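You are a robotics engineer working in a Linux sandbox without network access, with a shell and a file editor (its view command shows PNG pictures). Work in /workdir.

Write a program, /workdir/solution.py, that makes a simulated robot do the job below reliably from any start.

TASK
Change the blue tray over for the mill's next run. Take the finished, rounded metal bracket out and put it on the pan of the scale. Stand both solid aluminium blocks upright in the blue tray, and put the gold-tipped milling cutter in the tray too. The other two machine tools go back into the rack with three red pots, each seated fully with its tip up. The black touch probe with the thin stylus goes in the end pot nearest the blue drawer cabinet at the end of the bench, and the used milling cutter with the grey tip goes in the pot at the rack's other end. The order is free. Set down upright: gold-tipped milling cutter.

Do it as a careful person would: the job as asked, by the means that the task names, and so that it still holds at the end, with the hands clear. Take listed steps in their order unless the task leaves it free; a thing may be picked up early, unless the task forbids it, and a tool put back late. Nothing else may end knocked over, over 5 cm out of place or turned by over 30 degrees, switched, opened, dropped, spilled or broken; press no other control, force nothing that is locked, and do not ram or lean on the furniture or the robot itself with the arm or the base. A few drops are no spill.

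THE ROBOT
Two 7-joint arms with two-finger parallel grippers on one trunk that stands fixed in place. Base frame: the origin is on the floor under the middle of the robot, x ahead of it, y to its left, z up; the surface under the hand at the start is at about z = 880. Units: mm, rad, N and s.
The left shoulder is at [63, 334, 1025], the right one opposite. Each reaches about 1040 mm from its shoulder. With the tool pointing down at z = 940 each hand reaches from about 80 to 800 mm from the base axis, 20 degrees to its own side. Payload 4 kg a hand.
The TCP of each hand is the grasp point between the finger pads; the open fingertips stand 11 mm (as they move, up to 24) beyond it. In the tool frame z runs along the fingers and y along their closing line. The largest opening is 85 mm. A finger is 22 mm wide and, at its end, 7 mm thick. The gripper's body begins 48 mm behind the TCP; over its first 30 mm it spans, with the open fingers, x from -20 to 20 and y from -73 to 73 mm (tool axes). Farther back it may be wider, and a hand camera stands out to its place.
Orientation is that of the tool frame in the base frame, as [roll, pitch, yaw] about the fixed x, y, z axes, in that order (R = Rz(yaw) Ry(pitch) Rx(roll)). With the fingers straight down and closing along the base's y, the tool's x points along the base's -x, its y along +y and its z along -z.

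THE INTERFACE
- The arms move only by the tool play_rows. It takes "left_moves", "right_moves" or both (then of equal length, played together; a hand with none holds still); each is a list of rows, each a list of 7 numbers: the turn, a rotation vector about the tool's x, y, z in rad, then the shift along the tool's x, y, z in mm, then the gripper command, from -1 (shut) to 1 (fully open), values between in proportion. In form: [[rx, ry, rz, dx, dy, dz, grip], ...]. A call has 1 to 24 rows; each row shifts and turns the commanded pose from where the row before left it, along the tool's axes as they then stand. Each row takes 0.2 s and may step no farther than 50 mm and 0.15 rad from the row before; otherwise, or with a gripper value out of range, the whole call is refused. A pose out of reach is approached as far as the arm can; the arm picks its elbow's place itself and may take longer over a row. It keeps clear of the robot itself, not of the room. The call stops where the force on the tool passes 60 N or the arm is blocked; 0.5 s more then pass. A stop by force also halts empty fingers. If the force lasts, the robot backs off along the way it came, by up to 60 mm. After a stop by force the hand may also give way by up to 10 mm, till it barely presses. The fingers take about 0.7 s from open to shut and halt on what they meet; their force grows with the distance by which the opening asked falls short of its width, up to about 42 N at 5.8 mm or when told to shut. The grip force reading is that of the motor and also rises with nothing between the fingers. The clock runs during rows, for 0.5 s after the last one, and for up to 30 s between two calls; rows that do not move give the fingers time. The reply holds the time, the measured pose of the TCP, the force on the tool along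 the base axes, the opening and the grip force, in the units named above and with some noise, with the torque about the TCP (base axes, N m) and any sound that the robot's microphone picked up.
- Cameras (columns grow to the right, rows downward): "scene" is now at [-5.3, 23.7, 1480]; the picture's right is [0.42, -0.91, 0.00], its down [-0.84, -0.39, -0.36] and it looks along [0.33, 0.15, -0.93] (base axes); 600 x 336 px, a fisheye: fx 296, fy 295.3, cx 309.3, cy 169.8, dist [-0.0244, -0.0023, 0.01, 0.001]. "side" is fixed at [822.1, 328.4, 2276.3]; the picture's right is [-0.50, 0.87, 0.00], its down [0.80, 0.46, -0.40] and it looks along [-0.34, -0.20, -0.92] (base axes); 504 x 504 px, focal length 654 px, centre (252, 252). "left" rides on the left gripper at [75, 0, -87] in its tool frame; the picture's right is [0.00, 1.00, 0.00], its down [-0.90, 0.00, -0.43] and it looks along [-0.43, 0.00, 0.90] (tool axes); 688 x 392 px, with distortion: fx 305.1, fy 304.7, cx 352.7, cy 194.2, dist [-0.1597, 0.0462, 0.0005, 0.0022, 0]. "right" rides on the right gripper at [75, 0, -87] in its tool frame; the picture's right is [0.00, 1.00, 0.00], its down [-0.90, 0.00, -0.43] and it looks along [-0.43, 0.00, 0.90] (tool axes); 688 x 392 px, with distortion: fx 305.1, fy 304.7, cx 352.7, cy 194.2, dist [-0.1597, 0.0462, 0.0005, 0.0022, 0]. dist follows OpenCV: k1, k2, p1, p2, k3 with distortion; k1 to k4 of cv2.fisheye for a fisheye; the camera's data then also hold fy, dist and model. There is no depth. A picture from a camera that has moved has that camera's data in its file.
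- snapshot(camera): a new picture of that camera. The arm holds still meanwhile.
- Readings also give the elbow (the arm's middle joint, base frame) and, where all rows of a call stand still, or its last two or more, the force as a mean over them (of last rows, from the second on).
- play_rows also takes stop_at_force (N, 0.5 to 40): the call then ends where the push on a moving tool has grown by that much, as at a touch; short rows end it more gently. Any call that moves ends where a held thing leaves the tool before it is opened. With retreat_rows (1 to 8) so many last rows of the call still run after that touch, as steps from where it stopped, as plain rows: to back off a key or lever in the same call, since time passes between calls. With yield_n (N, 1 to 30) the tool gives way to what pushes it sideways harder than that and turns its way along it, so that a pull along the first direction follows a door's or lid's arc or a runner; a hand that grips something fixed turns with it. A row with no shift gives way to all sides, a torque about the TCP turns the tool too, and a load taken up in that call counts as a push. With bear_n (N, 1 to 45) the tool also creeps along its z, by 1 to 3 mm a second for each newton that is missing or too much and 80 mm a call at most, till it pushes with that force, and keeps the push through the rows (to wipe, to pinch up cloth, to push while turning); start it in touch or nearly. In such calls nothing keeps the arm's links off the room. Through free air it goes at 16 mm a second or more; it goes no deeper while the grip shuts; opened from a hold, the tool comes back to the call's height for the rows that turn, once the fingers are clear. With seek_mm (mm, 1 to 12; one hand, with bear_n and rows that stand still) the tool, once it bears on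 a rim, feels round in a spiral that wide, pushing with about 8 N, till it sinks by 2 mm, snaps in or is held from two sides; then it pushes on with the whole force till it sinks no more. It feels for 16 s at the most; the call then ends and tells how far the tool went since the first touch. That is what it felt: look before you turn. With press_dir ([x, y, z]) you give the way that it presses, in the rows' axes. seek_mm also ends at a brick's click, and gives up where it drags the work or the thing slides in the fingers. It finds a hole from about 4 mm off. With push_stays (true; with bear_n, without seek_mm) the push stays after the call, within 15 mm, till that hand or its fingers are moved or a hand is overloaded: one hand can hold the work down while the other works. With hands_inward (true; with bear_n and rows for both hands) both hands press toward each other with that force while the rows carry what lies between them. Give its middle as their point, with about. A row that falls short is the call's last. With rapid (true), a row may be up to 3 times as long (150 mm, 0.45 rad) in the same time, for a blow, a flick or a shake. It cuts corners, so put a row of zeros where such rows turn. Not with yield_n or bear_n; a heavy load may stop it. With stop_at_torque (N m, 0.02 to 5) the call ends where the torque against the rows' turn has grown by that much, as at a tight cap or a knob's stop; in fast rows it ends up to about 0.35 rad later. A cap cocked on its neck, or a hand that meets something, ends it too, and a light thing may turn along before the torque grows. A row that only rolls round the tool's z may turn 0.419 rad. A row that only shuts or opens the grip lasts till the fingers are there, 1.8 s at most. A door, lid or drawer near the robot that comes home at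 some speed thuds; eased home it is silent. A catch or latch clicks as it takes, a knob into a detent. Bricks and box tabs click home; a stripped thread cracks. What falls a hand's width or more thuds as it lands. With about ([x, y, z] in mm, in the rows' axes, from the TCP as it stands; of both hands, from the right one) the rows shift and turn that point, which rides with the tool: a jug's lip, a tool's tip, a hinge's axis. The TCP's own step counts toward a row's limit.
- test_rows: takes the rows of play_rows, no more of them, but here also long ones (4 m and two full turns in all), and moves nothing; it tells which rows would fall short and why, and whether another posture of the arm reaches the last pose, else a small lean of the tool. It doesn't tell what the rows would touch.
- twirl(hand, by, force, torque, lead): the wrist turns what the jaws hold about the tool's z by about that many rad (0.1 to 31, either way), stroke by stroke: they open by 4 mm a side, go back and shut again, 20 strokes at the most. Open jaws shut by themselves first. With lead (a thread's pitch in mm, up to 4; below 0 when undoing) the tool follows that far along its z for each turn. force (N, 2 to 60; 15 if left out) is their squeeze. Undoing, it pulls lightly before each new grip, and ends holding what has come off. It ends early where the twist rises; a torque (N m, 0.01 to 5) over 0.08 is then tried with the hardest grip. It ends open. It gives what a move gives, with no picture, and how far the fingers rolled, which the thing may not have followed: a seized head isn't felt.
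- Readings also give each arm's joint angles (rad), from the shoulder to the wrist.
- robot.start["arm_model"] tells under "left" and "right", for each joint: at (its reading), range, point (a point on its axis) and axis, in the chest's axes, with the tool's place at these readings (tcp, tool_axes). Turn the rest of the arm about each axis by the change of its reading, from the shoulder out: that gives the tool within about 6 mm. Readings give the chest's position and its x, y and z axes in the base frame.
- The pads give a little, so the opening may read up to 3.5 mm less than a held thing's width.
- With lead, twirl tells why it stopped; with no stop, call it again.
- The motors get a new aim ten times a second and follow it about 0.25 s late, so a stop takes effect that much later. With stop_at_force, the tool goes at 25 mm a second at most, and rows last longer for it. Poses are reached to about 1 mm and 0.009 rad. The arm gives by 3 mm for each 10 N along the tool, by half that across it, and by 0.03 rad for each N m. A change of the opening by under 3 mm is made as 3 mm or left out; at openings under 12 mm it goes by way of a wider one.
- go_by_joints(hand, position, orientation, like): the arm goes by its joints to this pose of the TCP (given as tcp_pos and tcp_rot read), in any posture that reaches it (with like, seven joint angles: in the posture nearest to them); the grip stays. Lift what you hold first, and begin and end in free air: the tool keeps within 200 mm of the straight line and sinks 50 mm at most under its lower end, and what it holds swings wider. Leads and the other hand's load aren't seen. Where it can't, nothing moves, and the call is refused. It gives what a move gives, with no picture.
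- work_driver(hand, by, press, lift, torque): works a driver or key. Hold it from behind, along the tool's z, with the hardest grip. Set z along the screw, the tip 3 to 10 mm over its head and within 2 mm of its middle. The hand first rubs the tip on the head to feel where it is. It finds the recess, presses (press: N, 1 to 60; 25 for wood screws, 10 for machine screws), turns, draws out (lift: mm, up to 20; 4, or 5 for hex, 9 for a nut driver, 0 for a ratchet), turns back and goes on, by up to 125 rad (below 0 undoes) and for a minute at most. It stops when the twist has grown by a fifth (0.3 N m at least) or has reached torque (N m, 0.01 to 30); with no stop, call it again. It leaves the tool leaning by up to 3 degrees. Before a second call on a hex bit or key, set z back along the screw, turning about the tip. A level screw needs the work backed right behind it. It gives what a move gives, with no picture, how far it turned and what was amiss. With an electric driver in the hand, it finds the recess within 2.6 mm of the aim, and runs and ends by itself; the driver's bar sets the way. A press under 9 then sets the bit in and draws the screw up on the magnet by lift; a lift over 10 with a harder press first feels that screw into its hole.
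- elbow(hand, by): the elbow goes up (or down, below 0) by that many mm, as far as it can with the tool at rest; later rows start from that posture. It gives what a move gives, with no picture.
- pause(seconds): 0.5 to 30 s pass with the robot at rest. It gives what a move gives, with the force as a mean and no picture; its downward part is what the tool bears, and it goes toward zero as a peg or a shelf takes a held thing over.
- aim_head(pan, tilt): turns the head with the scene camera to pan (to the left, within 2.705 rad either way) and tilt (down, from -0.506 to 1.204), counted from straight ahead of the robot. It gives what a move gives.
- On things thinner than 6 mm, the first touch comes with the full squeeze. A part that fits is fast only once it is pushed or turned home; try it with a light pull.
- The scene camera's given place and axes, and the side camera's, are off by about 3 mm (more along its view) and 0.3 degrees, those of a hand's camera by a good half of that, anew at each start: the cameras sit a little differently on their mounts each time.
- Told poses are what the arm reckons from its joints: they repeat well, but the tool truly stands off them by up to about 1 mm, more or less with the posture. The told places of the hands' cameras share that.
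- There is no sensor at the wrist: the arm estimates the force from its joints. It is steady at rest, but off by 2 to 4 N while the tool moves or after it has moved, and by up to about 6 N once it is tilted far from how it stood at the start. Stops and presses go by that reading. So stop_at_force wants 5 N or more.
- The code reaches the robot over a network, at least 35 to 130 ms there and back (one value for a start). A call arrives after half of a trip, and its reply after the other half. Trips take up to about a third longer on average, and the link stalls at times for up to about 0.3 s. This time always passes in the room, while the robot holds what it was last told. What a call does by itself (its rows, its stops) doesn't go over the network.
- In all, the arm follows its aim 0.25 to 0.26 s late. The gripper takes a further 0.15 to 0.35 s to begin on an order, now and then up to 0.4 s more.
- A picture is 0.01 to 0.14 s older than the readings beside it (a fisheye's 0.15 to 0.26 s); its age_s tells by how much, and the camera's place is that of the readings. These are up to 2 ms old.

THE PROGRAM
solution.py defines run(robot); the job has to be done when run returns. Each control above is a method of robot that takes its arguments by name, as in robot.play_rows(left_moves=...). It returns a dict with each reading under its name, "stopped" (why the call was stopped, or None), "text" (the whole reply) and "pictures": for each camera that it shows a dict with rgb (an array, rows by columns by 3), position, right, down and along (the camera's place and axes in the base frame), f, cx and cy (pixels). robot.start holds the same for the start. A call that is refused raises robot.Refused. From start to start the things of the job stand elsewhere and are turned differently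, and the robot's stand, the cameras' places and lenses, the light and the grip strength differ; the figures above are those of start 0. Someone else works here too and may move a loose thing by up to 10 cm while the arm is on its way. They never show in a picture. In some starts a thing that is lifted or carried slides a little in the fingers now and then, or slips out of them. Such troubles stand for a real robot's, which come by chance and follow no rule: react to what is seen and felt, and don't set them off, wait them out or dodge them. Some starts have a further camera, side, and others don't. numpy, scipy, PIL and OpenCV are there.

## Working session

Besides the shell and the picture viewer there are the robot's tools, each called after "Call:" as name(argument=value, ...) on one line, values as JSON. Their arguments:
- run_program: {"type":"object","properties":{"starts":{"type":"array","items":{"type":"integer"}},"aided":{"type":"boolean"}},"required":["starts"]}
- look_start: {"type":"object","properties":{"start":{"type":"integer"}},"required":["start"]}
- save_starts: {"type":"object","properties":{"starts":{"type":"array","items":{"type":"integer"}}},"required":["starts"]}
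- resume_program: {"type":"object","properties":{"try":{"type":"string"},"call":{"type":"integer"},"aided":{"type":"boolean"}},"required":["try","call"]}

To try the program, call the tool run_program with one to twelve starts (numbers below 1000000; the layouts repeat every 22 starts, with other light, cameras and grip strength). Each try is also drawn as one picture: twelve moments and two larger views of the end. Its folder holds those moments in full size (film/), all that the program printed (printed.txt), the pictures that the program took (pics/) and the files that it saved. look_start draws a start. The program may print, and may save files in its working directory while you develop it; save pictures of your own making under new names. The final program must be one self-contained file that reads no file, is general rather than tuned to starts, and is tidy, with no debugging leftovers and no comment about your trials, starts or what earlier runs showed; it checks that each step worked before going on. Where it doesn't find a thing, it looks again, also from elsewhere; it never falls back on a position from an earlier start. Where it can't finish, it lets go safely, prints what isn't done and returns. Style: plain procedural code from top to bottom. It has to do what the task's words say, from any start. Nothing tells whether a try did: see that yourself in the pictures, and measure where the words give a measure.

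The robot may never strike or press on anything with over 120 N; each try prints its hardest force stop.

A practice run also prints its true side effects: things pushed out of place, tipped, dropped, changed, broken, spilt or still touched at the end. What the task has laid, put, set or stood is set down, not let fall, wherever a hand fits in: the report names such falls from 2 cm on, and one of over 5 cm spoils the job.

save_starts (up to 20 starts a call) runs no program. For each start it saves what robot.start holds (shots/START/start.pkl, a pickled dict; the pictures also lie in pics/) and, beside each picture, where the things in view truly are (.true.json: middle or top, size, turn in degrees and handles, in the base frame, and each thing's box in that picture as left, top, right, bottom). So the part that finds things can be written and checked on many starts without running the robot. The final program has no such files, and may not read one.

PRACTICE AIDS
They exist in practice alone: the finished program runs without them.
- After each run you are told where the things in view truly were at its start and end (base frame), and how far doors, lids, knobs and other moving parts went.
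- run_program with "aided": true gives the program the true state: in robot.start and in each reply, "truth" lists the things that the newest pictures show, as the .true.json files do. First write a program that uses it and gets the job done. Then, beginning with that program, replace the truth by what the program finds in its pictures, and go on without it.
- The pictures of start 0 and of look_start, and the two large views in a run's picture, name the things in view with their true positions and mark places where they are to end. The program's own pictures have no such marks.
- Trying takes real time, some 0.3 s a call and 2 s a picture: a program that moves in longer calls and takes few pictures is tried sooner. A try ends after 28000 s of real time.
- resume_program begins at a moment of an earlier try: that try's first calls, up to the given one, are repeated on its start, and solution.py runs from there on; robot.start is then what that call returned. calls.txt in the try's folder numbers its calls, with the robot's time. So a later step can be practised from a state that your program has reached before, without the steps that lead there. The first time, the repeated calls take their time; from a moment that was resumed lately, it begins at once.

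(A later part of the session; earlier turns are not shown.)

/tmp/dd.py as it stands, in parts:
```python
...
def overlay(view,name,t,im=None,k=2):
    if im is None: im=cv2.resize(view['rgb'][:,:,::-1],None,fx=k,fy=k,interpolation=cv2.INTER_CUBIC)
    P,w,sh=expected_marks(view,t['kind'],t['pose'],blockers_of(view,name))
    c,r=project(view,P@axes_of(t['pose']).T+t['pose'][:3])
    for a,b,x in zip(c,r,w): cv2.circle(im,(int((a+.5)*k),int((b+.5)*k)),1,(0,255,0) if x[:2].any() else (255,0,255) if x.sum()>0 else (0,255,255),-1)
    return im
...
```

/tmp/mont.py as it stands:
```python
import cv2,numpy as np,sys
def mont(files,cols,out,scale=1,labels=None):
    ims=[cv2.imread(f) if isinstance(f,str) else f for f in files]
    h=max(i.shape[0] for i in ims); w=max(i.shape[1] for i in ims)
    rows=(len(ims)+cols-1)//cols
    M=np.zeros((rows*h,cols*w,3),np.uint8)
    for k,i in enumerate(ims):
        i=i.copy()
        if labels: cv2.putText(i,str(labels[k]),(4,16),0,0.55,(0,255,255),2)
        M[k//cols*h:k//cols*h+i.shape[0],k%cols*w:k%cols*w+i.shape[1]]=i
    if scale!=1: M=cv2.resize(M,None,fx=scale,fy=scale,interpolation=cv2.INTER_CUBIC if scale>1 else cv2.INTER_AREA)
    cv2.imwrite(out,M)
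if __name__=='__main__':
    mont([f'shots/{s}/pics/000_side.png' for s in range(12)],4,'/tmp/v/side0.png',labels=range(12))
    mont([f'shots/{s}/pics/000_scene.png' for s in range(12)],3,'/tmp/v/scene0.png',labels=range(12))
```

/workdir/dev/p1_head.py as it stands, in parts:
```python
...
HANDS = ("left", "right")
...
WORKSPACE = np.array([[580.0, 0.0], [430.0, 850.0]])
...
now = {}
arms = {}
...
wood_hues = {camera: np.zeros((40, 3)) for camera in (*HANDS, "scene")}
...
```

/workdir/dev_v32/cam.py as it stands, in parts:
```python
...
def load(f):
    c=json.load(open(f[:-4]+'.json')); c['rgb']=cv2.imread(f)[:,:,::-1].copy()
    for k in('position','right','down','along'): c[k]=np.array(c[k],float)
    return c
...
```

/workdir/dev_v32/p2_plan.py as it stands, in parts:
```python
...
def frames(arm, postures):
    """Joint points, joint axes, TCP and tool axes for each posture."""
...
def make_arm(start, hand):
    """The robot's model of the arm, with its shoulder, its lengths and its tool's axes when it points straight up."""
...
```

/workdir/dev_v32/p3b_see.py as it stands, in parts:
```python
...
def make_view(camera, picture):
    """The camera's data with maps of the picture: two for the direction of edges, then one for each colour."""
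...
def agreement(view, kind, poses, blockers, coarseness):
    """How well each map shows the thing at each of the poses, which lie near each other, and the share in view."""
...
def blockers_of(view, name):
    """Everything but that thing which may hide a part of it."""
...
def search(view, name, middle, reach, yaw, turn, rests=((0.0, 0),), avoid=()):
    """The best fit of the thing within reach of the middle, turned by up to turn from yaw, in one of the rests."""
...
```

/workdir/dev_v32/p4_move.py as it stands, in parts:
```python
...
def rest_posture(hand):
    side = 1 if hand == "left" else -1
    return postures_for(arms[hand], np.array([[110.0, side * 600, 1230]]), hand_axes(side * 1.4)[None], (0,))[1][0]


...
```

Call:
run_program(starts=[652,653,654,655,656,657,658,659,660,661,662,663])

```text
start 652: the program ran to its end; ended at 755 s after 258 calls; force stops 0; side effects: none; picture: runs/032_start652/film.png
truly, at the start (base frame, mm): milled bracket middle [675.0, -200.0, 932.0], turned 90.0 degrees; parts scale pan top [685.0, 330.0, 985.0], turned 90.0 degrees; aluminium block middle [421.0, 115.0, 930.0], turned 91.0 degrees; parts tray top [675.0, -200.0, 884.0], turned 92.0 degrees; aluminium block middle [563.0, 37.0, 930.0], turned 85.0 degrees; used milling cutter middle [906.0, -171.0, 951.0], turned -116.0 degrees; right tool rack pot top [390.0, -80.0, 892.0], turned 90.0 degrees; touch probe middle [853.0, -45.0, 958.0], turned -139.0 degrees; left tool rack pot top [390.0, -320.0, 892.0], turned 90.0 degrees; gold-tipped milling cutter middle [390.0, -200.0, 964.0], turned 90.0 degrees; parts scale middle [705.0, 330.0, 1090.0], turned 90.0 degrees
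truly, at the end (base frame, mm): milled bracket middle [698.0, 269.0, 1033.0], turned 60.0 degrees; parts scale pan top [685.0, 330.0, 985.0], turned 90.0 degrees; aluminium block middle [684.0, -295.0, 934.0], turned 2.0 degrees; parts tray top [675.0, -200.0, 884.0], turned 92.0 degrees; aluminium block middle [660.0, -102.0, 934.0], turned 3.0 degrees; used milling cutter middle [389.0, -78.0, 964.0], turned -146.0 degrees; right tool rack pot top [390.0, -80.0, 892.0], turned 90.0 degrees; touch probe middle [391.0, -319.0, 971.0], turned 161.0 degrees; left tool rack pot top [390.0, -320.0, 892.0], turned 90.0 degrees; gold-tipped milling cutter middle [677.0, -203.0, 955.0], turned 93.0 degrees; oil brush middle [430.0, -550.0, 979.0], turned 90.0 degrees; brush pot middle [430.0, -550.0, 935.0], turned 90.0 degrees
truly, parts that move: parts scale tare button slides from 0 (shut) to 2 (open) mm: -0 at the start, -0 to -0 on the way, -0 at the end; height gauge slider slides from 0 (shut) to 160 (open) mm: 2.3 at the start, 2.3 to 2.3 on the way, 2.3 at the end
The tray is changed over.

start 653: the program ran to its end; ended at 640 s after 265 calls; force stops 0; side effects: none; picture: runs/032_start653/film.png
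truly, at the start (base frame, mm): milled bracket middle [470.0, -150.0, 932.0], turned 90.0 degrees; parts scale pan top [480.0, 380.0, 985.0], turned 90.0 degrees; aluminium block middle [255.0, 115.0, 930.0], turned 90.0 degrees; parts tray top [470.0, -150.0, 884.0], turned 92.0 degrees; aluminium block middle [425.0, 115.0, 930.0], turned 90.0 degrees; used milling cutter middle [650.0, -100.0, 951.0], turned 90.0 degrees; right tool rack pot top [240.0, -30.0, 892.0], turned 90.0 degrees; touch probe middle [605.0, 115.0, 958.0], turned 90.0 degrees; left tool rack pot top [240.0, -270.0, 892.0], turned 90.0 degrees; gold-tipped milling cutter middle [240.0, -150.0, 964.0], turned 90.0 degrees; parts tray middle [470.0, -150.0, 910.0], turned 92.0 degrees; parts scale middle [500.0, 380.0, 1090.0], turned 90.0 degrees; oil brush middle [280.0, -500.0, 979.0], turned 90.0 degrees; brush pot middle [280.0, -500.0, 935.0], turned 90.0 degrees
truly, at the end (base frame, mm): milled bracket middle [480.0, 375.0, 1033.0], turned 90.0 degrees; parts scale pan top [480.0, 380.0, 985.0], turned 90.0 degrees; aluminium block middle [468.0, -53.0, 934.0], turned -178.0 degrees; parts tray top [470.0, -150.0, 884.0], turned 92.0 degrees; aluminium block middle [477.0, -243.0, 934.0], turned 2.0 degrees; used milling cutter middle [241.0, -31.0, 964.0], turned 180.0 degrees; right tool rack pot top [240.0, -30.0, 892.0], turned 90.0 degrees; touch probe middle [240.0, -269.0, 971.0], turned 150.0 degrees; left tool rack pot top [240.0, -270.0, 892.0], turned 90.0 degrees; gold-tipped milling cutter middle [467.0, -150.0, 955.0], turned 92.0 degrees; oil brush middle [280.0, -500.0, 979.0], turned 90.0 degrees; measuring jug middle [300.0, -700.0, 952.0], turned 110.0 degrees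; brush pot middle [280.0, -500.0, 935.0], turned 90.0 degrees; lid middle [310.0, -910.0, 1063.0], turned 90.0 degrees
truly, parts that move: height gauge slider slides from 0 (shut) to 160 (open) mm: 0.5 at the start, 0.5 to 0.5 on the way, 0.5 at the end; parts scale tare button slides from 0 (shut) to 2 (open) mm: -0 at the start, -0 to -0 on the way, -0 at the end
The tray is changed over.

start 654: the program ran to its end; ended at 662 s after 239 calls; force stops 0; side effects: none; picture: runs/032_start654/film.png
truly, at the start (base frame, mm): milled bracket middle [527.0, -50.0, 932.0], turned 90.0 degrees; parts scale pan top [537.0, 480.0, 985.0], turned 90.0 degrees; aluminium block middle [291.0, 416.0, 930.0], turned 124.0 degrees; parts tray top [527.0, -50.0, 884.0], turned 92.0 degrees; aluminium block middle [499.0, 242.0, 930.0], turned 27.0 degrees; used milling cutter middle [755.0, 21.0, 951.0], turned 103.0 degrees; right tool rack pot top [240.0, 70.0, 892.0], turned 90.0 degrees; touch probe middle [671.0, 275.0, 958.0], turned 179.0 degrees; left tool rack pot top [240.0, -170.0, 892.0], turned 90.0 degrees; gold-tipped milling cutter middle [240.0, -50.0, 964.0], turned 90.0 degrees; parts tray middle [527.0, -50.0, 910.0], turned 92.0 degrees; parts scale middle [557.0, 480.0, 1090.0], turned 90.0 degrees; oil brush middle [280.0, -400.0, 979.0], turned 90.0 degrees
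truly, at the end (base frame, mm): milled bracket middle [533.0, 474.0, 1033.0], turned 90.0 degrees; parts scale pan top [537.0, 480.0, 985.0], turned 90.0 degrees; aluminium block middle [523.0, 49.0, 934.0], turned -178.0 degrees; aluminium block middle [535.0, -145.0, 934.0], turned 2.0 degrees; used milling cutter middle [241.0, 69.0, 964.0], turned -17.0 degrees; right tool rack pot top [240.0, 70.0, 892.0], turned 90.0 degrees; touch probe middle [240.0, -171.0, 971.0], turned 29.0 degrees; left tool rack pot top [240.0, -170.0, 892.0], turned 90.0 degrees; gold-tipped milling cutter middle [484.0, -50.0, 955.0], turned -147.0 degrees; lid middle [310.0, -810.0, 1063.0], turned 90.0 degrees; measuring jug middle [300.0, -600.0, 952.0], turned 110.0 degrees; oil brush middle [280.0, -400.0, 979.0], turned 90.0 degrees; coolant concentrate bottle middle [310.0, -810.0, 974.0], turned 90.0 degrees; brush pot middle [280.0, -400.0, 935.0], turned 90.0 degrees
truly, parts that move: height gauge slider slides from 0 (shut) to 160 (open) mm: 2.3 at the start, 2.3 to 2.3 on the way, 2.3 at the end; parts scale tare button slides from 0 (shut) to 2 (open) mm: -0 at the start, -0 to -0 on the way, -0 at the end
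The tray is changed over.

start 655: the program ran to its end; ended at 537 s after 224 calls; force stops 0; side effects: none; picture: runs/032_start655/film.png
truly, at the start (base frame, mm): milled bracket middle [567.0, -200.0, 932.0], turned 90.0 degrees; parts scale pan top [577.0, 330.0, 985.0], turned 90.0 degrees; aluminium block middle [290.0, 139.0, 930.0], turned 43.0 degrees; parts tray top [567.0, -200.0, 884.0], turned 92.0 degrees; aluminium block middle [454.0, 65.0, 930.0], turned -179.0 degrees; used milling cutter middle [753.0, -130.0, 951.0], turned -178.0 degrees; right tool rack pot top [290.0, -80.0, 892.0], turned 90.0 degrees; touch probe middle [641.0, 62.0, 958.0], turned 169.0 degrees; left tool rack pot top [290.0, -320.0, 892.0], turned 90.0 degrees; gold-tipped milling cutter middle [290.0, -200.0, 964.0], turned 90.0 degrees; parts scale middle [597.0, 330.0, 1090.0], turned 90.0 degrees; parts tray middle [567.0, -200.0, 910.0], turned 92.0 degrees
truly, at the end (base frame, mm): milled bracket middle [580.0, 320.0, 1033.0], turned -90.0 degrees; parts scale pan top [577.0, 330.0, 985.0], turned 90.0 degrees; aluminium block middle [564.0, -104.0, 934.0], turned 2.0 degrees; parts tray top [567.0, -200.0, 884.0], turned 92.0 degrees; aluminium block middle [572.0, -298.0, 934.0], turned -177.0 degrees; used milling cutter middle [288.0, -80.0, 964.0], turned 122.0 degrees; right tool rack pot top [290.0, -80.0, 892.0], turned 90.0 degrees; touch probe middle [290.0, -320.0, 971.0], turned 49.0 degrees; left tool rack pot top [290.0, -320.0, 892.0], turned 90.0 degrees; gold-tipped milling cutter middle [527.0, -203.0, 955.0], turned 2.0 degrees; oil brush middle [330.0, -550.0, 979.0], turned 90.0 degrees; brush pot middle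 [330.0, -550.0, 935.0], turned 90.0 degrees; measuring jug middle [350.0, -750.0, 952.0], turned 110.0 degrees
truly, parts that move: height gauge slider slides from 0 (shut) to 160 (open) mm: 2.3 at the start, 2.3 to 2.3 on the way, 2.3 at the end; parts scale tare button slides from 0 (shut) to 2 (open) mm: -0 at the start, -0 to -0 on the way, -0 at the end
The tray is changed over.

start 656: the program ran to its end; ended at 484 s after 196 calls; force stops 0; side effects: none; picture: runs/032_start656/film.png
truly, at the start (base frame, mm): milled bracket middle [522.0, -100.0, 932.0], turned 90.0 degrees; parts scale pan top [532.0, 430.0, 985.0], turned 90.0 degrees; aluminium block middle [249.0, 231.0, 930.0], turned -73.0 degrees; parts tray top [522.0, -100.0, 884.0], turned 92.0 degrees; aluminium block middle [407.0, 169.0, 930.0], turned -172.0 degrees; used milling cutter middle [701.0, 28.0, 951.0], turned -180.0 degrees; right tool rack pot top [240.0, 20.0, 892.0], turned 90.0 degrees; touch probe middle [630.0, 146.0, 958.0], turned -62.0 degrees; left tool rack pot top [240.0, -220.0, 892.0], turned 90.0 degrees; gold-tipped milling cutter middle [240.0, -100.0, 964.0], turned 90.0 degrees; parts tray middle [522.0, -100.0, 910.0], turned 92.0 degrees; oil brush middle [280.0, -450.0, 979.0], turned 90.0 degrees; brush pot middle [280.0, -450.0, 935.0], turned 90.0 degrees; oil dish middle [450.0, -430.0, 898.0], turned 90.0 degrees; parts scale middle [552.0, 430.0, 1090.0], turned 90.0 degrees
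truly, at the end (base frame, mm): milled bracket middle [529.0, 426.0, 1033.0], turned 121.0 degrees; parts scale pan top [532.0, 430.0, 985.0], turned 90.0 degrees; aluminium block middle [523.0, -197.0, 934.0], turned -178.0 degrees; parts tray top [522.0, -100.0, 884.0], turned 92.0 degrees; aluminium block middle [520.0, -3.0, 934.0], turned -178.0 degrees; used milling cutter middle [241.0, 22.0, 964.0], turned 120.0 degrees; right tool rack pot top [240.0, 20.0, 892.0], turned 90.0 degrees; touch probe middle [239.0, -219.0, 971.0], turned 28.0 degrees; left tool rack pot top [240.0, -220.0, 892.0], turned 90.0 degrees; gold-tipped milling cutter middle [525.0, -98.0, 955.0], turned 93.0 degrees; measuring jug middle [300.0, -650.0, 952.0], turned 110.0 degrees; oil brush middle [280.0, -450.0, 979.0], turned 90.0 degrees; lid middle [310.0, -860.0, 1063.0], turned 90.0 degrees; brush pot middle [280.0, -450.0, 935.0], turned 90.0 degrees; coolant concentrate bottle middle [310.0, -860.0, 974.0], turned 90.0 degrees
truly, parts that move: parts scale tare button slides from 0 (shut) to 2 (open) mm: -0 at the start, -0 to -0 on the way, -0 at the end
The tray is changed over.

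start 657: the program ran to its end; ended at 642 s after 256 calls; force stops 0; side effects: none; picture: runs/032_start657/film.png
truly, at the start (base frame, mm): milled bracket middle [470.0, -49.0, 932.0], turned 90.0 degrees; parts scale pan top [480.0, 481.0, 985.0], turned 90.0 degrees; aluminium block middle [221.0, 323.0, 930.0], turned 85.0 degrees; parts tray top [470.0, -49.0, 884.0], turned 92.0 degrees; aluminium block middle [373.0, 195.0, 930.0], turned 35.0 degrees; used milling cutter middle [737.0, -49.0, 951.0], turned -13.0 degrees; right tool rack pot top [240.0, -30.0, 892.0], turned 90.0 degrees; touch probe middle [650.0, 139.0, 958.0], turned 35.0 degrees; left tool rack pot top [240.0, -270.0, 892.0], turned 90.0 degrees; gold-tipped milling cutter middle [240.0, -150.0, 964.0], turned 90.0 degrees; oil brush middle [280.0, -500.0, 979.0], turned 90.0 degrees; brush pot middle [280.0, -500.0, 935.0], turned 90.0 degrees; oil dish middle [450.0, -480.0, 898.0], turned 90.0 degrees; parts tray middle [470.0, -49.0, 910.0], turned 92.0 degrees; measuring jug middle [300.0, -700.0, 952.0], turned 110.0 degrees; parts scale middle [500.0, 481.0, 1090.0], turned 90.0 degrees
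truly, at the end (base frame, mm): milled bracket middle [482.0, 478.0, 1033.0], turned 90.0 degrees; parts scale pan top [480.0, 481.0, 985.0], turned 90.0 degrees; aluminium block middle [465.0, 51.0, 934.0], turned 2.0 degrees; parts tray top [470.0, -49.0, 884.0], turned 92.0 degrees; aluminium block middle [471.0, -145.0, 934.0], turned 2.0 degrees; used milling cutter middle [242.0, -30.0, 964.0], turned -13.0 degrees; right tool rack pot top [240.0, -30.0, 892.0], turned 90.0 degrees; touch probe middle [241.0, -269.0, 971.0], turned -159.0 degrees; left tool rack pot top [240.0, -270.0, 892.0], turned 90.0 degrees; gold-tipped milling cutter middle [511.0, -49.0, 955.0], turned 127.0 degrees; oil brush middle [280.0, -500.0, 979.0], turned 90.0 degrees; measuring jug middle [300.0, -700.0, 952.0], turned 110.0 degrees; brush pot middle [280.0, -500.0, 935.0], turned 90.0 degrees; lid middle [310.0, -910.0, 1063.0], turned 90.0 degrees
truly, parts that move: height gauge slider slides from 0 (shut) to 160 (open) mm: 2.3 at the start, 2.3 to 2.3 on the way, 2.3 at the end; parts scale tare button slides from 0 (shut) to 2 (open) mm: -0 at the start, -0 to -0 on the way, -0 at the end
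The tray is changed over.

start 658: the program ran to its end; ended at 565 s after 226 calls; force stops 0; side effects: none; picture: runs/032_start658/film.png
truly, at the start (base frame, mm): milled bracket middle [470.0, -47.0, 932.0], turned 90.0 degrees; parts scale pan top [480.0, 483.0, 985.0], turned 90.0 degrees; aluminium block middle [235.0, 359.0, 930.0], turned 89.0 degrees; parts tray top [470.0, -47.0, 884.0], turned 92.0 degrees; aluminium block middle [361.0, 216.0, 930.0], turned -100.0 degrees; used milling cutter middle [663.0, 75.0, 951.0], turned -20.0 degrees; right tool rack pot top [240.0, 20.0, 892.0], turned 90.0 degrees; touch probe middle [557.0, 238.0, 958.0], turned -65.0 degrees; left tool rack pot top [240.0, -220.0, 892.0], turned 90.0 degrees; gold-tipped milling cutter middle [240.0, -100.0, 964.0], turned 90.0 degrees; parts tray middle [470.0, -47.0, 910.0], turned 92.0 degrees; parts scale middle [500.0, 483.0, 1090.0], turned 90.0 degrees; parts scale tare button middle [644.0, 543.0, 944.0], slid to -0.0 (shut 0.0, open 2.0)
truly, at the end (base frame, mm): milled bracket middle [479.0, 476.0, 1033.0], turned 120.0 degrees; parts scale pan top [480.0, 483.0, 985.0], turned 90.0 degrees; aluminium block middle [468.0, 50.0, 934.0], turned 2.0 degrees; parts tray top [470.0, -47.0, 884.0], turned 92.0 degrees; aluminium block middle [477.0, -143.0, 934.0], turned -179.0 degrees; used milling cutter middle [239.0, 20.0, 964.0], turned -49.0 degrees; right tool rack pot top [240.0, 20.0, 892.0], turned 90.0 degrees; touch probe middle [241.0, -219.0, 971.0], turned -5.0 degrees; left tool rack pot top [240.0, -220.0, 892.0], turned 90.0 degrees; gold-tipped milling cutter middle [431.0, -46.0, 955.0], turned 33.0 degrees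; measuring jug middle [300.0, -650.0, 952.0], turned 110.0 degrees; oil brush middle [280.0, -450.0, 979.0], turned 90.0 degrees; lid middle [310.0, -860.0, 1063.0], turned 90.0 degrees; brush pot middle [280.0, -450.0, 935.0], turned 90.0 degrees; coolant concentrate bottle middle [310.0, -860.0, 974.0], turned 90.0 degrees
truly, parts that move: parts scale tare button slides from 0 (shut) to 2 (open) mm: -0 at the start, -0 to -0 on the way, -0 at the end; height gauge slider slides from 0 (shut) to 160 (open) mm: 2.3 at the start, 2.3 to 2.3 on the way, 2.3 at the end
The tray is changed over.

start 659: the program ran to its end; ended at 578 s after 232 calls; force stops 0; side effects: none; picture: runs/032_start659/film.png
truly, at the start (base frame, mm): milled bracket middle [601.0, -250.0, 932.0], turned 90.0 degrees; parts scale pan top [611.0, 280.0, 985.0], turned 90.0 degrees; aluminium block middle [436.0, -170.0, 930.0], turned 87.0 degrees; parts tray top [601.0, -250.0, 884.0], turned 92.0 degrees; aluminium block middle [541.0, 24.0, 930.0], turned -48.0 degrees; used milling cutter middle [813.0, -213.0, 951.0], turned -29.0 degrees; right tool rack pot top [290.0, -130.0, 892.0], turned 90.0 degrees; touch probe middle [794.0, -44.0, 958.0], turned 61.0 degrees; left tool rack pot top [290.0, -370.0, 892.0], turned 90.0 degrees; gold-tipped milling cutter middle [290.0, -250.0, 964.0], turned 90.0 degrees; parts tray middle [601.0, -250.0, 910.0], turned 92.0 degrees; parts scale middle [631.0, 280.0, 1090.0], turned 90.0 degrees; oil brush middle [330.0, -600.0, 979.0], turned 90.0 degrees; brush pot middle [330.0, -600.0, 935.0], turned 90.0 degrees
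truly, at the end (base frame, mm): milled bracket middle [630.0, 223.0, 1033.0], turned -119.0 degrees; parts scale pan top [611.0, 280.0, 985.0], turned 90.0 degrees; aluminium block middle [604.0, -350.0, 934.0], turned 3.0 degrees; parts tray top [601.0, -250.0, 884.0], turned 92.0 degrees; aluminium block middle [600.0, -148.0, 934.0], turned -177.0 degrees; used milling cutter middle [292.0, -130.0, 964.0], turned -28.0 degrees; right tool rack pot top [290.0, -130.0, 892.0], turned 90.0 degrees; touch probe middle [290.0, -372.0, 971.0], turned 121.0 degrees; left tool rack pot top [290.0, -370.0, 892.0], turned 90.0 degrees; gold-tipped milling cutter middle [563.0, -251.0, 955.0], turned 152.0 degrees; oil brush middle [330.0, -600.0, 979.0], turned 90.0 degrees; brush pot middle [330.0, -600.0, 935.0], turned 90.0 degrees; measuring jug middle [350.0, -800.0, 952.0], turned 110.0 degrees
truly, parts that move: parts scale tare button slides from 0 (shut) to 2 (open) mm: -0 at the start, -0 to -0 on the way, -0 at the end; height gauge slider slides from 0 (shut) to 160 (open) mm: 2.3 at the start, 2.3 to 2.3 on the way, 2.3 at the end
The tray is changed over.

start 660: the program ran to its end; ended at 471 s after 197 calls; force stops 0; side effects: none; picture: runs/032_start660/film.png
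truly, at the start (base frame, mm): milled bracket middle [470.0, -146.0, 932.0], turned 90.0 degrees; parts scale pan top [480.0, 384.0, 985.0], turned 90.0 degrees; aluminium block middle [304.0, 106.0, 930.0], turned 43.0 degrees; parts tray top [470.0, -146.0, 884.0], turned 92.0 degrees; aluminium block middle [503.0, 125.0, 930.0], turned 38.0 degrees; used milling cutter middle [656.0, -162.0, 951.0], turned -65.0 degrees; right tool rack pot top [240.0, -80.0, 892.0], turned 90.0 degrees; touch probe middle [625.0, 21.0, 958.0], turned -171.0 degrees; left tool rack pot top [240.0, -320.0, 892.0], turned 90.0 degrees; gold-tipped milling cutter middle [240.0, -200.0, 964.0], turned 90.0 degrees; parts tray middle [470.0, -146.0, 910.0], turned 92.0 degrees; parts scale middle [500.0, 384.0, 1090.0], turned 90.0 degrees; oil brush middle [280.0, -550.0, 979.0], turned 90.0 degrees
truly, at the end (base frame, mm): milled bracket middle [483.0, 382.0, 1033.0], turned 90.0 degrees; parts scale pan top [480.0, 384.0, 985.0], turned 90.0 degrees; aluminium block middle [474.0, -248.0, 934.0], turned 2.0 degrees; parts tray top [470.0, -146.0, 884.0], turned 92.0 degrees; aluminium block middle [468.0, -46.0, 934.0], turned 2.0 degrees; used milling cutter middle [240.0, -79.0, 964.0], turned -65.0 degrees; right tool rack pot top [240.0, -80.0, 892.0], turned 90.0 degrees; touch probe middle [242.0, -320.0, 971.0], turned 100.0 degrees; left tool rack pot top [240.0, -320.0, 892.0], turned 90.0 degrees; gold-tipped milling cutter middle [514.0, -149.0, 955.0], turned 32.0 degrees; oil brush middle [280.0, -550.0, 979.0], turned 90.0 degrees; brush pot middle [280.0, -550.0, 935.0], turned 90.0 degrees; measuring jug middle [300.0, -750.0, 952.0], turned 110.0 degrees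; lid middle [310.0, -960.0, 1063.0], turned 90.0 degrees
truly, parts that move: height gauge slider slides from 0 (shut) to 160 (open) mm: 2.3 at the start, 2.3 to 2.3 on the way, 2.3 at the end; parts scale tare button slides from 0 (shut) to 2 (open) mm: -0 at the start, -0 to -0 on the way, -0 at the end
The tray is changed over.

start 661: the program ran to its end; ended at 496 s after 197 calls; force stops 0; side effects: none; picture: runs/032_start661/film.png
truly, at the start (base frame, mm): milled bracket middle [470.0, -83.0, 932.0], turned 90.0 degrees; parts scale pan top [480.0, 447.0, 985.0], turned 90.0 degrees; aluminium block middle [214.0, 128.0, 930.0], turned -85.0 degrees; parts tray top [470.0, -83.0, 884.0], turned 92.0 degrees; aluminium block middle [456.0, 148.0, 930.0], turned 0.0 degrees; used milling cutter middle [704.0, -9.0, 951.0], turned 100.0 degrees; right tool rack pot top [240.0, -30.0, 892.0], turned 90.0 degrees; touch probe middle [634.0, 192.0, 958.0], turned 151.0 degrees; left tool rack pot top [240.0, -270.0, 892.0], turned 90.0 degrees; gold-tipped milling cutter middle [240.0, -150.0, 964.0], turned 90.0 degrees; parts tray middle [470.0, -83.0, 910.0], turned 92.0 degrees; parts scale middle [500.0, 447.0, 1090.0], turned 90.0 degrees; oil brush middle [280.0, -500.0, 979.0], turned 90.0 degrees
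truly, at the end (base frame, mm): milled bracket middle [481.0, 441.0, 1033.0], turned 90.0 degrees; parts scale pan top [480.0, 447.0, 985.0], turned 90.0 degrees; aluminium block middle [473.0, -177.0, 934.0], turned 2.0 degrees; parts tray top [470.0, -83.0, 884.0], turned 92.0 degrees; aluminium block middle [466.0, 14.0, 934.0], turned 2.0 degrees; used milling cutter middle [239.0, -30.0, 964.0], turned -140.0 degrees; right tool rack pot top [240.0, -30.0, 892.0], turned 90.0 degrees; touch probe middle [240.0, -270.0, 971.0], turned -30.0 degrees; left tool rack pot top [240.0, -270.0, 892.0], turned 90.0 degrees; gold-tipped milling cutter middle [469.0, -89.0, 955.0], turned 92.0 degrees; oil brush middle [280.0, -500.0, 979.0], turned 90.0 degrees; measuring jug middle [300.0, -700.0, 952.0], turned 110.0 degrees; brush pot middle [280.0, -500.0, 935.0], turned 90.0 degrees; lid middle [310.0, -910.0, 1063.0], turned 90.0 degrees
truly, parts that move: height gauge slider slides from 0 (shut) to 160 (open) mm: 2.3 at the start, 2.3 to 2.3 on the way, 2.3 at the end; parts scale tare button slides from 0 (shut) to 2 (open) mm: -0 at the start, -0 to -0 on the way, -0 at the end
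The tray is changed over.

start 662: the program ran to its end; ended at 523 s after 210 calls; force stops 0; side effects: none; picture: runs/032_start662/film.png
truly, at the start (base frame, mm): milled bracket middle [570.0, -148.0, 932.0], turned 90.0 degrees; parts scale pan top [580.0, 382.0, 985.0], turned 90.0 degrees; aluminium block middle [418.0, 55.0, 930.0], turned 3.0 degrees; parts tray top [570.0, -148.0, 884.0], turned 92.0 degrees; aluminium block middle [563.0, 125.0, 930.0], turned 64.0 degrees; used milling cutter middle [745.0, -133.0, 951.0], turned 123.0 degrees; right tool rack pot top [340.0, -80.0, 892.0], turned 90.0 degrees; touch probe middle [703.0, 94.0, 958.0], turned -50.0 degrees; left tool rack pot top [340.0, -320.0, 892.0], turned 90.0 degrees; gold-tipped milling cutter middle [340.0, -200.0, 964.0], turned 90.0 degrees; parts tray middle [570.0, -148.0, 910.0], turned 92.0 degrees; oil brush middle [380.0, -550.0, 979.0], turned 90.0 degrees; brush pot middle [380.0, -550.0, 935.0], turned 90.0 degrees; parts scale middle [600.0, 382.0, 1090.0], turned 90.0 degrees; oil dish middle [550.0, -530.0, 898.0], turned 90.0 degrees
truly, at the end (base frame, mm): milled bracket middle [576.0, 381.0, 1033.0], turned -89.0 degrees; parts scale pan top [580.0, 382.0, 985.0], turned 90.0 degrees; aluminium block middle [575.0, -244.0, 934.0], turned 2.0 degrees; parts tray top [570.0, -148.0, 884.0], turned 92.0 degrees; aluminium block middle [567.0, -53.0, 934.0], turned 2.0 degrees; used milling cutter middle [340.0, -79.0, 964.0], turned 63.0 degrees; right tool rack pot top [340.0, -80.0, 892.0], turned 90.0 degrees; touch probe middle [341.0, -318.0, 971.0], turned -50.0 degrees; left tool rack pot top [340.0, -320.0, 892.0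], turned 90.0 degrees; gold-tipped milling cutter middle [570.0, -147.0, 955.0], turned 92.0 degrees; oil brush middle [380.0, -550.0, 979.0], turned 90.0 degrees; brush pot middle [380.0, -550.0, 935.0], turned 90.0 degrees; measuring jug middle [400.0, -750.0, 952.0], turned 110.0 degrees
truly, parts that move: height gauge slider slides from 0 (shut) to 160 (open) mm: 2.3 at the start, 2.3 to 2.3 on the way, 2.3 at the end; parts scale tare button slides from 0 (shut) to 2 (open) mm: -0 at the start, -0 to -0 on the way, -0 at the end
The tray is changed over.

start 663: the program ran to its end; ended at 5216 s after 1974 calls; force stops 12, the hardest at 87 N; side effects: blank tipped; bracket tipped; parts tray was pushed out of place; scale was pushed out of place; bracket was dropped, not set down; picture: runs/032_start663/film.png
truly, at the start (base frame, mm): milled bracket middle [470.0, 2.0, 932.0], turned 90.0 degrees; parts scale pan top [480.0, 532.0, 985.0], turned 90.0 degrees; aluminium block middle [289.0, 268.0, 930.0], turned -32.0 degrees; parts tray top [470.0, 2.0, 884.0], turned 92.0 degrees; aluminium block middle [446.0, 236.0, 930.0], turned 94.0 degrees; used milling cutter middle [694.0, 55.0, 951.0], turned -5.0 degrees; right tool rack pot top [240.0, 20.0, 892.0], turned 90.0 degrees; touch probe middle [550.0, 254.0, 958.0], turned -143.0 degrees; left tool rack pot top [240.0, -220.0, 892.0], turned 90.0 degrees; gold-tipped milling cutter middle [240.0, -100.0, 964.0], turned 90.0 degrees; parts tray middle [470.0, 2.0, 910.0], turned 92.0 degrees
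truly, at the end (base frame, mm): milled bracket middle [636.0, 21.0, 904.0], turned -165.0 degrees; parts scale pan top [396.0, 334.0, 985.0], turned 107.0 degrees; aluminium block middle [377.0, 51.0, 945.0], turned 103.0 degrees; parts tray top [557.0, -277.0, 884.0], turned 108.0 degrees; aluminium block middle [590.0, -369.0, 934.0], turned -161.0 degrees; used milling cutter middle [239.0, 20.0, 964.0], turned 6.0 degrees; right tool rack pot top [240.0, 20.0, 892.0], turned 90.0 degrees; touch probe middle [613.0, -68.0, 905.0], turned -74.0 degrees; left tool rack pot top [240.0, -220.0, 892.0], turned 90.0 degrees; gold-tipped milling cutter middle [558.0, -275.0, 955.0], turned -69.0 degrees; measuring jug middle [300.0, -650.0, 952.0], turned 110.0 degrees; oil brush middle [280.0, -450.0, 979.0], turned 90.0 degrees; lid middle [310.0, -860.0, 1063.0], turned 90.0 degrees; brush pot middle [280.0, -450.0, 935.0], turned 90.0 degrees; coolant concentrate bottle middle [310.0, -860.0, 974.0], turned 90.0 degrees
truly, parts that move: parts scale tare button slides from 0 (shut) to 2 (open) mm: -0 at the start, -0 to -0 on the way, -0 at the end; height gauge slider slides from 0 (shut) to 160 (open) mm: 2.3 at the start, 2.3 to 2.3 on the way, 2.3 at the end
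Not done: bracket, first block, probe
```

```bash
cd /workdir; ls runs/032_start663 runs/032_start663/pics | head -40; head -70 runs/032_start663/calls.txt | tr '\n' ';'; cat runs/032_start663/printed.txt | head
```

```text
runs/032_start663:
calls.txt
film
film.png
pics
printed.txt
solution.py

runs/032_start663/pics:
000_left.json
000_left.png
000_right.json
000_right.png
000_scene.json
000_scene.png
000_side.json
000_side.png
002_scene.json
002_scene.png
004_scene.json
004_scene.png
006_scene.json
006_scene.png
008_scene.json
008_scene.png
023_left.json
023_left.png
027_right.json
027_right.png
035_scene.json
035_scene.png
037_scene.json
037_scene.png
047_right.json
047_right.png
061_right.json
061_right.png
071_right.json
071_right.png
081_right.json
1 1.1 s aim_head;2 1.2 s snapshot;3 5.0 s aim_head;4 5.1 s snapshot;5 9.2 s aim_head;6 9.2 s snapshot;7 12.6 s aim_head;8 12.7 s snapshot;9 17.4 s go_by_joints;10 20.1 s go_by_joints;11 22.7 s go_by_joints;12 25.4 s go_by_joints;13 30.1 s go_by_joints;14 32.1 s go_by_joints;15 34.1 s go_by_joints;16 35.9 s go_by_joints;17 38.5 s go_by_joints;18 41.0 s go_by_joints;19 41.1 s snapshot;20 43.7 s go_by_joints;21 46.2 s go_by_joints;22 46.3 s snapshot;23 47.5 s aim_head;24 50.0 s go_by_joints;25 51.5 s go_by_joints;26 54.1 s go_by_joints;27 56.6 s go_by_joints;28 56.7 s snapshot;29 60.8 s go_by_joints;30 60.9 s snapshot;31 92.7 s go_by_joints;32 95.3 s go_by_joints;33 97.8 s go_by_joints;34 99.8 s go_by_joints;35 102.0 s go_by_joints;36 104.2 s go_by_joints;37 104.2 s snapshot;38 106.6 s go_by_joints;39 109.0 s go_by_joints;40 111.1 s go_by_joints;41 113.1 s go_by_joints;42 115.1 s go_by_joints;43 117.7 s go_by_joints;44 119.8 s go_by_joints;45 122.0 s go_by_joints;46 124.2 s go_by_joints;47 126.3 s go_by_joints;48 126.3 s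 snapshot;49 133.6 s go_by_joints;50 135.7 s go_by_joints;51 137.9 s go_by_joints;52 140.2 s go_by_joints;53 142.2 s go_by_joints;54 144.5 s go_by_joints;55 146.5 s go_by_joints;56 146.5 s snapshot;57 177.7 s go_by_joints;58 180.0 s go_by_joints;59 182.2 s go_by_joints;60 184.7 s go_by_joints;61 186.6 s go_by_joints;62 188.7 s go_by_joints;63 191.6 s go_by_joints;64 191.6 s snapshot;65 220.8 s go_by_joints;66 223.7 s go_by_joints;67 226.6 s go_by_joints;68 228.4 s go_by_joints;69 230.4 s go_by_joints;70 232.5 s go_by_joints;Not done: bracket, first block, probe
```

View /workdir/runs/032_start663/film.png

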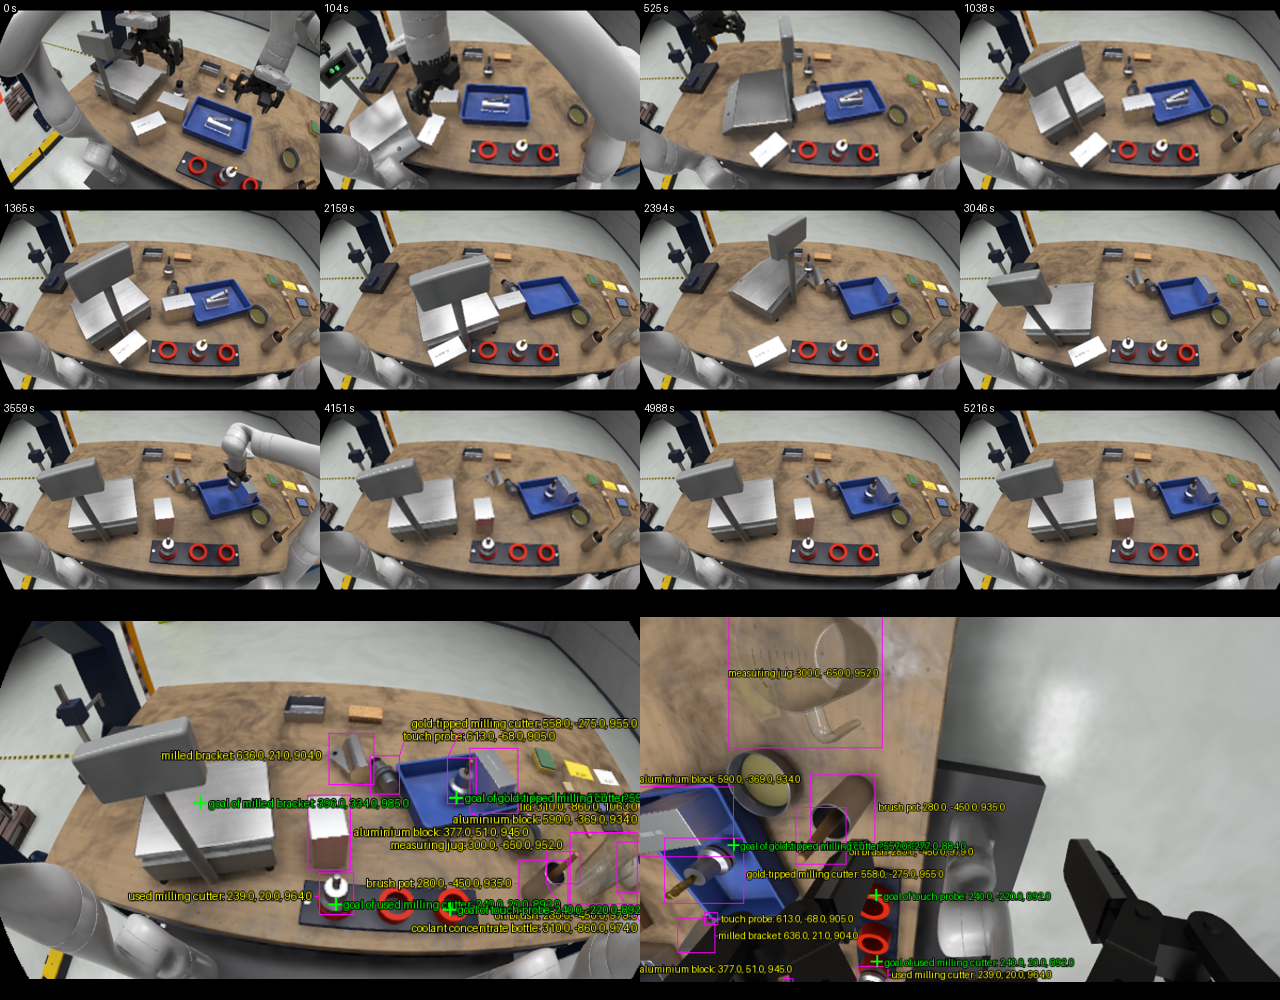

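```bash
cd /workdir; export OMP_NUM_THREADS=1 OPENBLAS_NUM_THREADS=1; cat runs/032_start663/pics/002_scene.json; echo; ls shots | tr '\n' ' '; cat > /tmp/s663.py <<'E'
exec(open('/tmp/dd.py').read())
import json
R='/workdir/runs/032_start663/pics/'
def P(n):
    c=json.load(open(R+n+'.json')); c['rgb']=cv2.imread(R+n+'.png')[:,:,::-1].copy()
    for k in('position','right','down','along'): c[k]=np.array(c[k],float)
    return c
ims=[cv2.imread(R+n+'.png') for n in ('000_scene','002_scene','004_scene','006_scene','008_scene','035_scene')]
cv2.imwrite('/tmp/v/a.png',np.vstack([np.hstack(ims[k:k+2]) for k in (0,2,4)]))
E
python3 /tmp/s663.py
```

```text
{"position": [6.4, 42.7, 1500.0], "right": [0.5649, -0.8252, 0.0], "down": [-0.6453, -0.4418, -0.6232], "along": [0.5142, 0.352, -0.7821], "f": 296.0, "cx": 309.3, "cy": 169.8, "fy": 295.3, "dist": [-0.0244, -0.0023, 0.01, 0.001], "model": "fisheye", "age_s": 0.222}
0 1 10 11 12 13 14 15 16 17 18 19 2 20 21 22 23 24 25 26 27 28 29 3 30 31 32 33 34 35 36 37 38 39 4 5 6 7 8 9 
```

Call:
save_starts(starts=[663])

```text
shots/663: start.pkl, pics/000_scene.true.json, pics/000_right.true.json, pics/000_left.true.json, pics/000_side.true.json
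```

View /tmp/v/a.png

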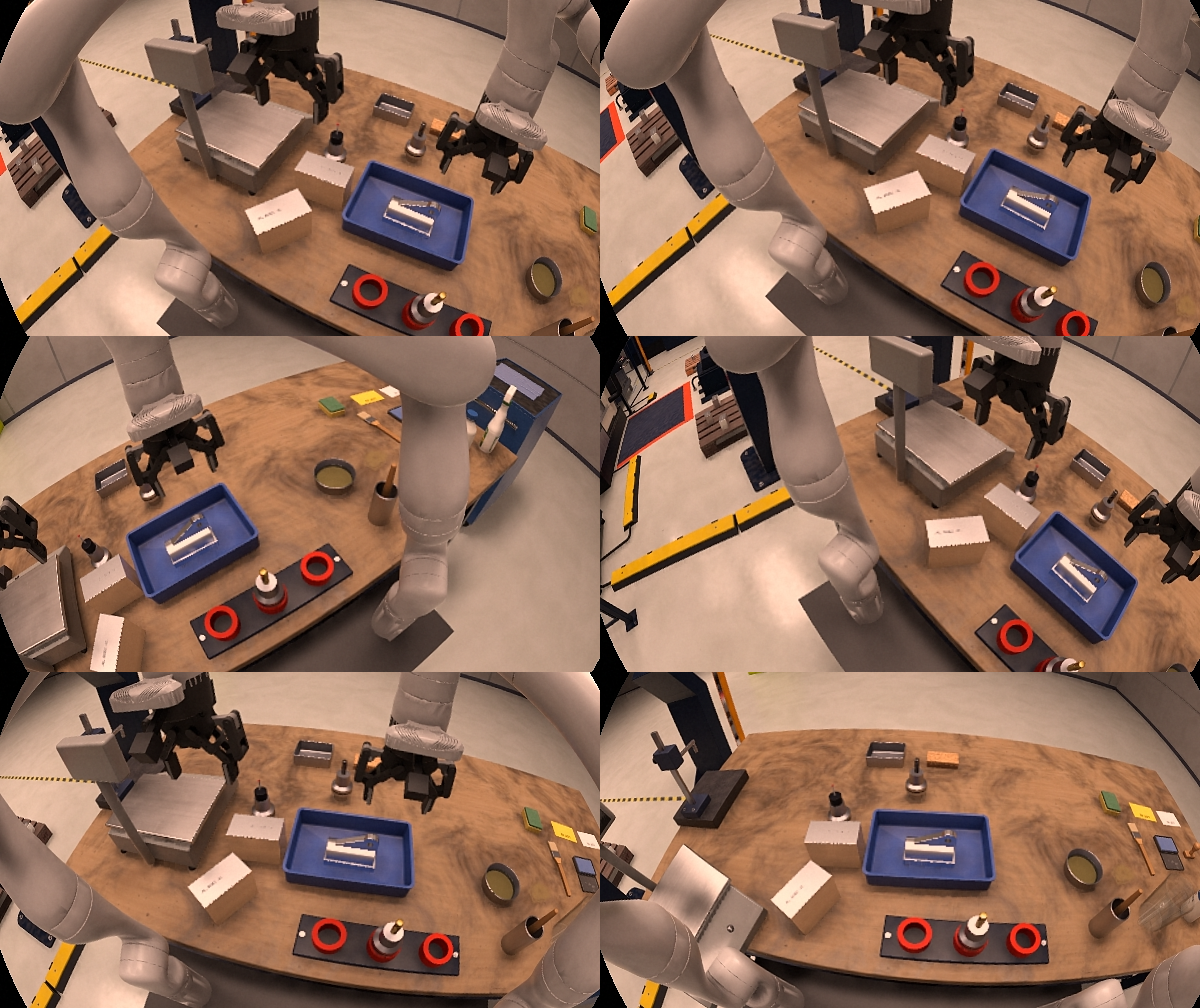

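```bash
cd /workdir; export OMP_NUM_THREADS=1 OPENBLAS_NUM_THREADS=1; cat >> /tmp/s663.py <<'E'
st=pickle.load(open('/workdir/shots/663/start.pkl','rb')); now.update(st)
for h in HANDS: arms[h]=make_arm(st,h)
true=np.array([480.,532,880,0,0,0]); ims=[]
for n in ('000_scene','002_scene','004_scene','006_scene','008_scene','035_scene'):
    if n=='035_scene':
        for h in HANDS:
            q=rest_posture(h); now[h+'_joint angles']=q; _,_,p,t=frames(arms[h],q[None]); now[h+'_tcp_pos']=p[0]; now[h+'_tcp_rot']=Rotation.from_matrix(t[0]).as_euler('xyz')
    v=make_view('scene',P(n)); f=search(v,'scale',*WORKSPACE,0.0,0.6)
    g=search(v,'scale',true[:2],10,0.0,0.06)
    print(n,'best %.2f edges %.2f share %.2f'%(f['score'],f['edges'],f['share']),f['pose'],'| true %.2f edges %.2f share %.2f'%(g['score'],g['edges'],g['share']),g['pose'],agreement(v,'scale',g['pose'][None],blockers_of(v,'scale'),0)[0], np.median(wood_hues['scene'],0))
    ims.append(overlay(v,'scale',g,k=1.3))
cv2.imwrite('/tmp/v/b.png',np.vstack([np.hstack(ims[k:k+2]) for k in (0,2,4)]))
E
python3 /tmp/s663.py; grep -h "first scale" runs/0[12]*/log.txt | awk '{print $5}' | sort -n | awk '{printf "%s ",$1}'; echo; grep -c "first scale" runs/0[123]*/log.txt | grep -v ':1$'
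```

```text
000_scene best 0.30 edges 0.22 share 0.20 [878.72 555.84 880.     0.47   0.     0.  ] | true 0.07 edges 0.27 share 0.93 [474.72 526.72 880.     0.     0.     0.  ] [[ 0.07  0.19 -0.19  0.    0.    0.    0.    0.  ]] [0.08 0.   0.06]
002_scene best 0.21 edges 0.23 share 0.90 [218.24  74.72 880.     0.04   0.     0.  ] | true 0.11 edges 0.30 share 1.00 [475.04 527.36 880.    -0.     0.     0.  ] [[ 0.09  0.21 -0.18  0.    0.    0.    0.    0.  ]] [0.08 0.   0.07]
004_scene best 0.25 edges 0.15 share 0.09 [873.12 722.88 880.     0.66   0.     0.  ] | true 0.18 edges 0.29 share 0.52 [458.4  523.04 880.     0.     0.     0.  ] [[ 0.19  0.1  -0.11  0.    0.    0.    0.    0.  ]] [0.08 0.   0.07]
006_scene best 0.28 edges 0.22 share 0.82 [216.32  76.8  880.     0.03   0.     0.  ] | true 0.07 edges 0.26 share 0.95 [474.56 526.08 880.     0.     0.     0.  ] [[ 0.05  0.21 -0.19  0.    0.    0.    0.    0.  ]] [0.08 0.   0.07]
008_scene best 0.24 edges 0.27 share 0.99 [221.28  16.8  880.     0.03   0.     0.  ] | true 0.08 edges 0.26 share 0.92 [476.8  525.76 880.     0.     0.     0.  ] [[ 0.12  0.14 -0.18  0.    0.    0.    0.    0.  ]] [0.08 0.   0.07]
035_scene best 0.27 edges 0.28 share 1.00 [220.96  45.44 880.     0.04   0.     0.  ] | true -0.04 edges 0.09 share 1.00 [491.68 559.68 880.    -0.07   0.     0.  ] [[ 0.02  0.08 -0.13  0.    0.    0.    0.    0.  ]] [0.08 0.   0.07]
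0.44 0.47 0.47 0.47 0.47 0.48 0.48 0.48 0.48 0.48 0.49 0.49 0.49 0.49 0.49 0.49 0.49 0.49 0.49 0.50 0.50 0.50 0.50 0.50 0.50 0.50 0.51 0.51 0.51 0.51 0.51 0.51 0.51 0.51 0.51 0.52 0.52 0.52 0.52 0.52 0.52 0.52 0.52 0.52 0.53 0.53 0.53 0.53 0.53 0.53 0.53 0.53 0.53 0.53 0.53 0.53 0.53 0.53 0.53 0.53 0.53 0.53 0.53 0.53 0.54 0.54 0.54 0.54 0.54 0.54 0.54 0.54 0.54 0.54 0.54 0.54 0.55 0.55 0.55 0.55 0.55 0.55 0.55 0.55 0.55 0.55 0.55 0.55 0.55 0.56 0.56 0.56 0.56 0.57 0.57 0.57 0.57 0.57 0.57 0.58 0.58 0.58 0.58 0.58 0.58 0.58 0.58 0.58 0.58 0.58 0.58 0.59 0.59 0.59 0.59 0.59 0.60 0.60 0.61 0.61 0.61 
runs/011_start1/log.txt:0
runs/011_start14/log.txt:0
runs/011_start4/log.txt:0
runs/012_start110/log.txt:0
runs/012_start112/log.txt:0
runs/012_start113/log.txt:0
runs/012_start115/log.txt:0
runs/012_start116/log.txt:0
runs/012_start117/log.txt:0
runs/012_start118/log.txt:0
runs/012_start119/log.txt:0
runs/012_start120/log.txt:0
runs/012_start123/log.txt:0
runs/012_start126/log.txt:0
runs/012_start131/log.txt:0
```

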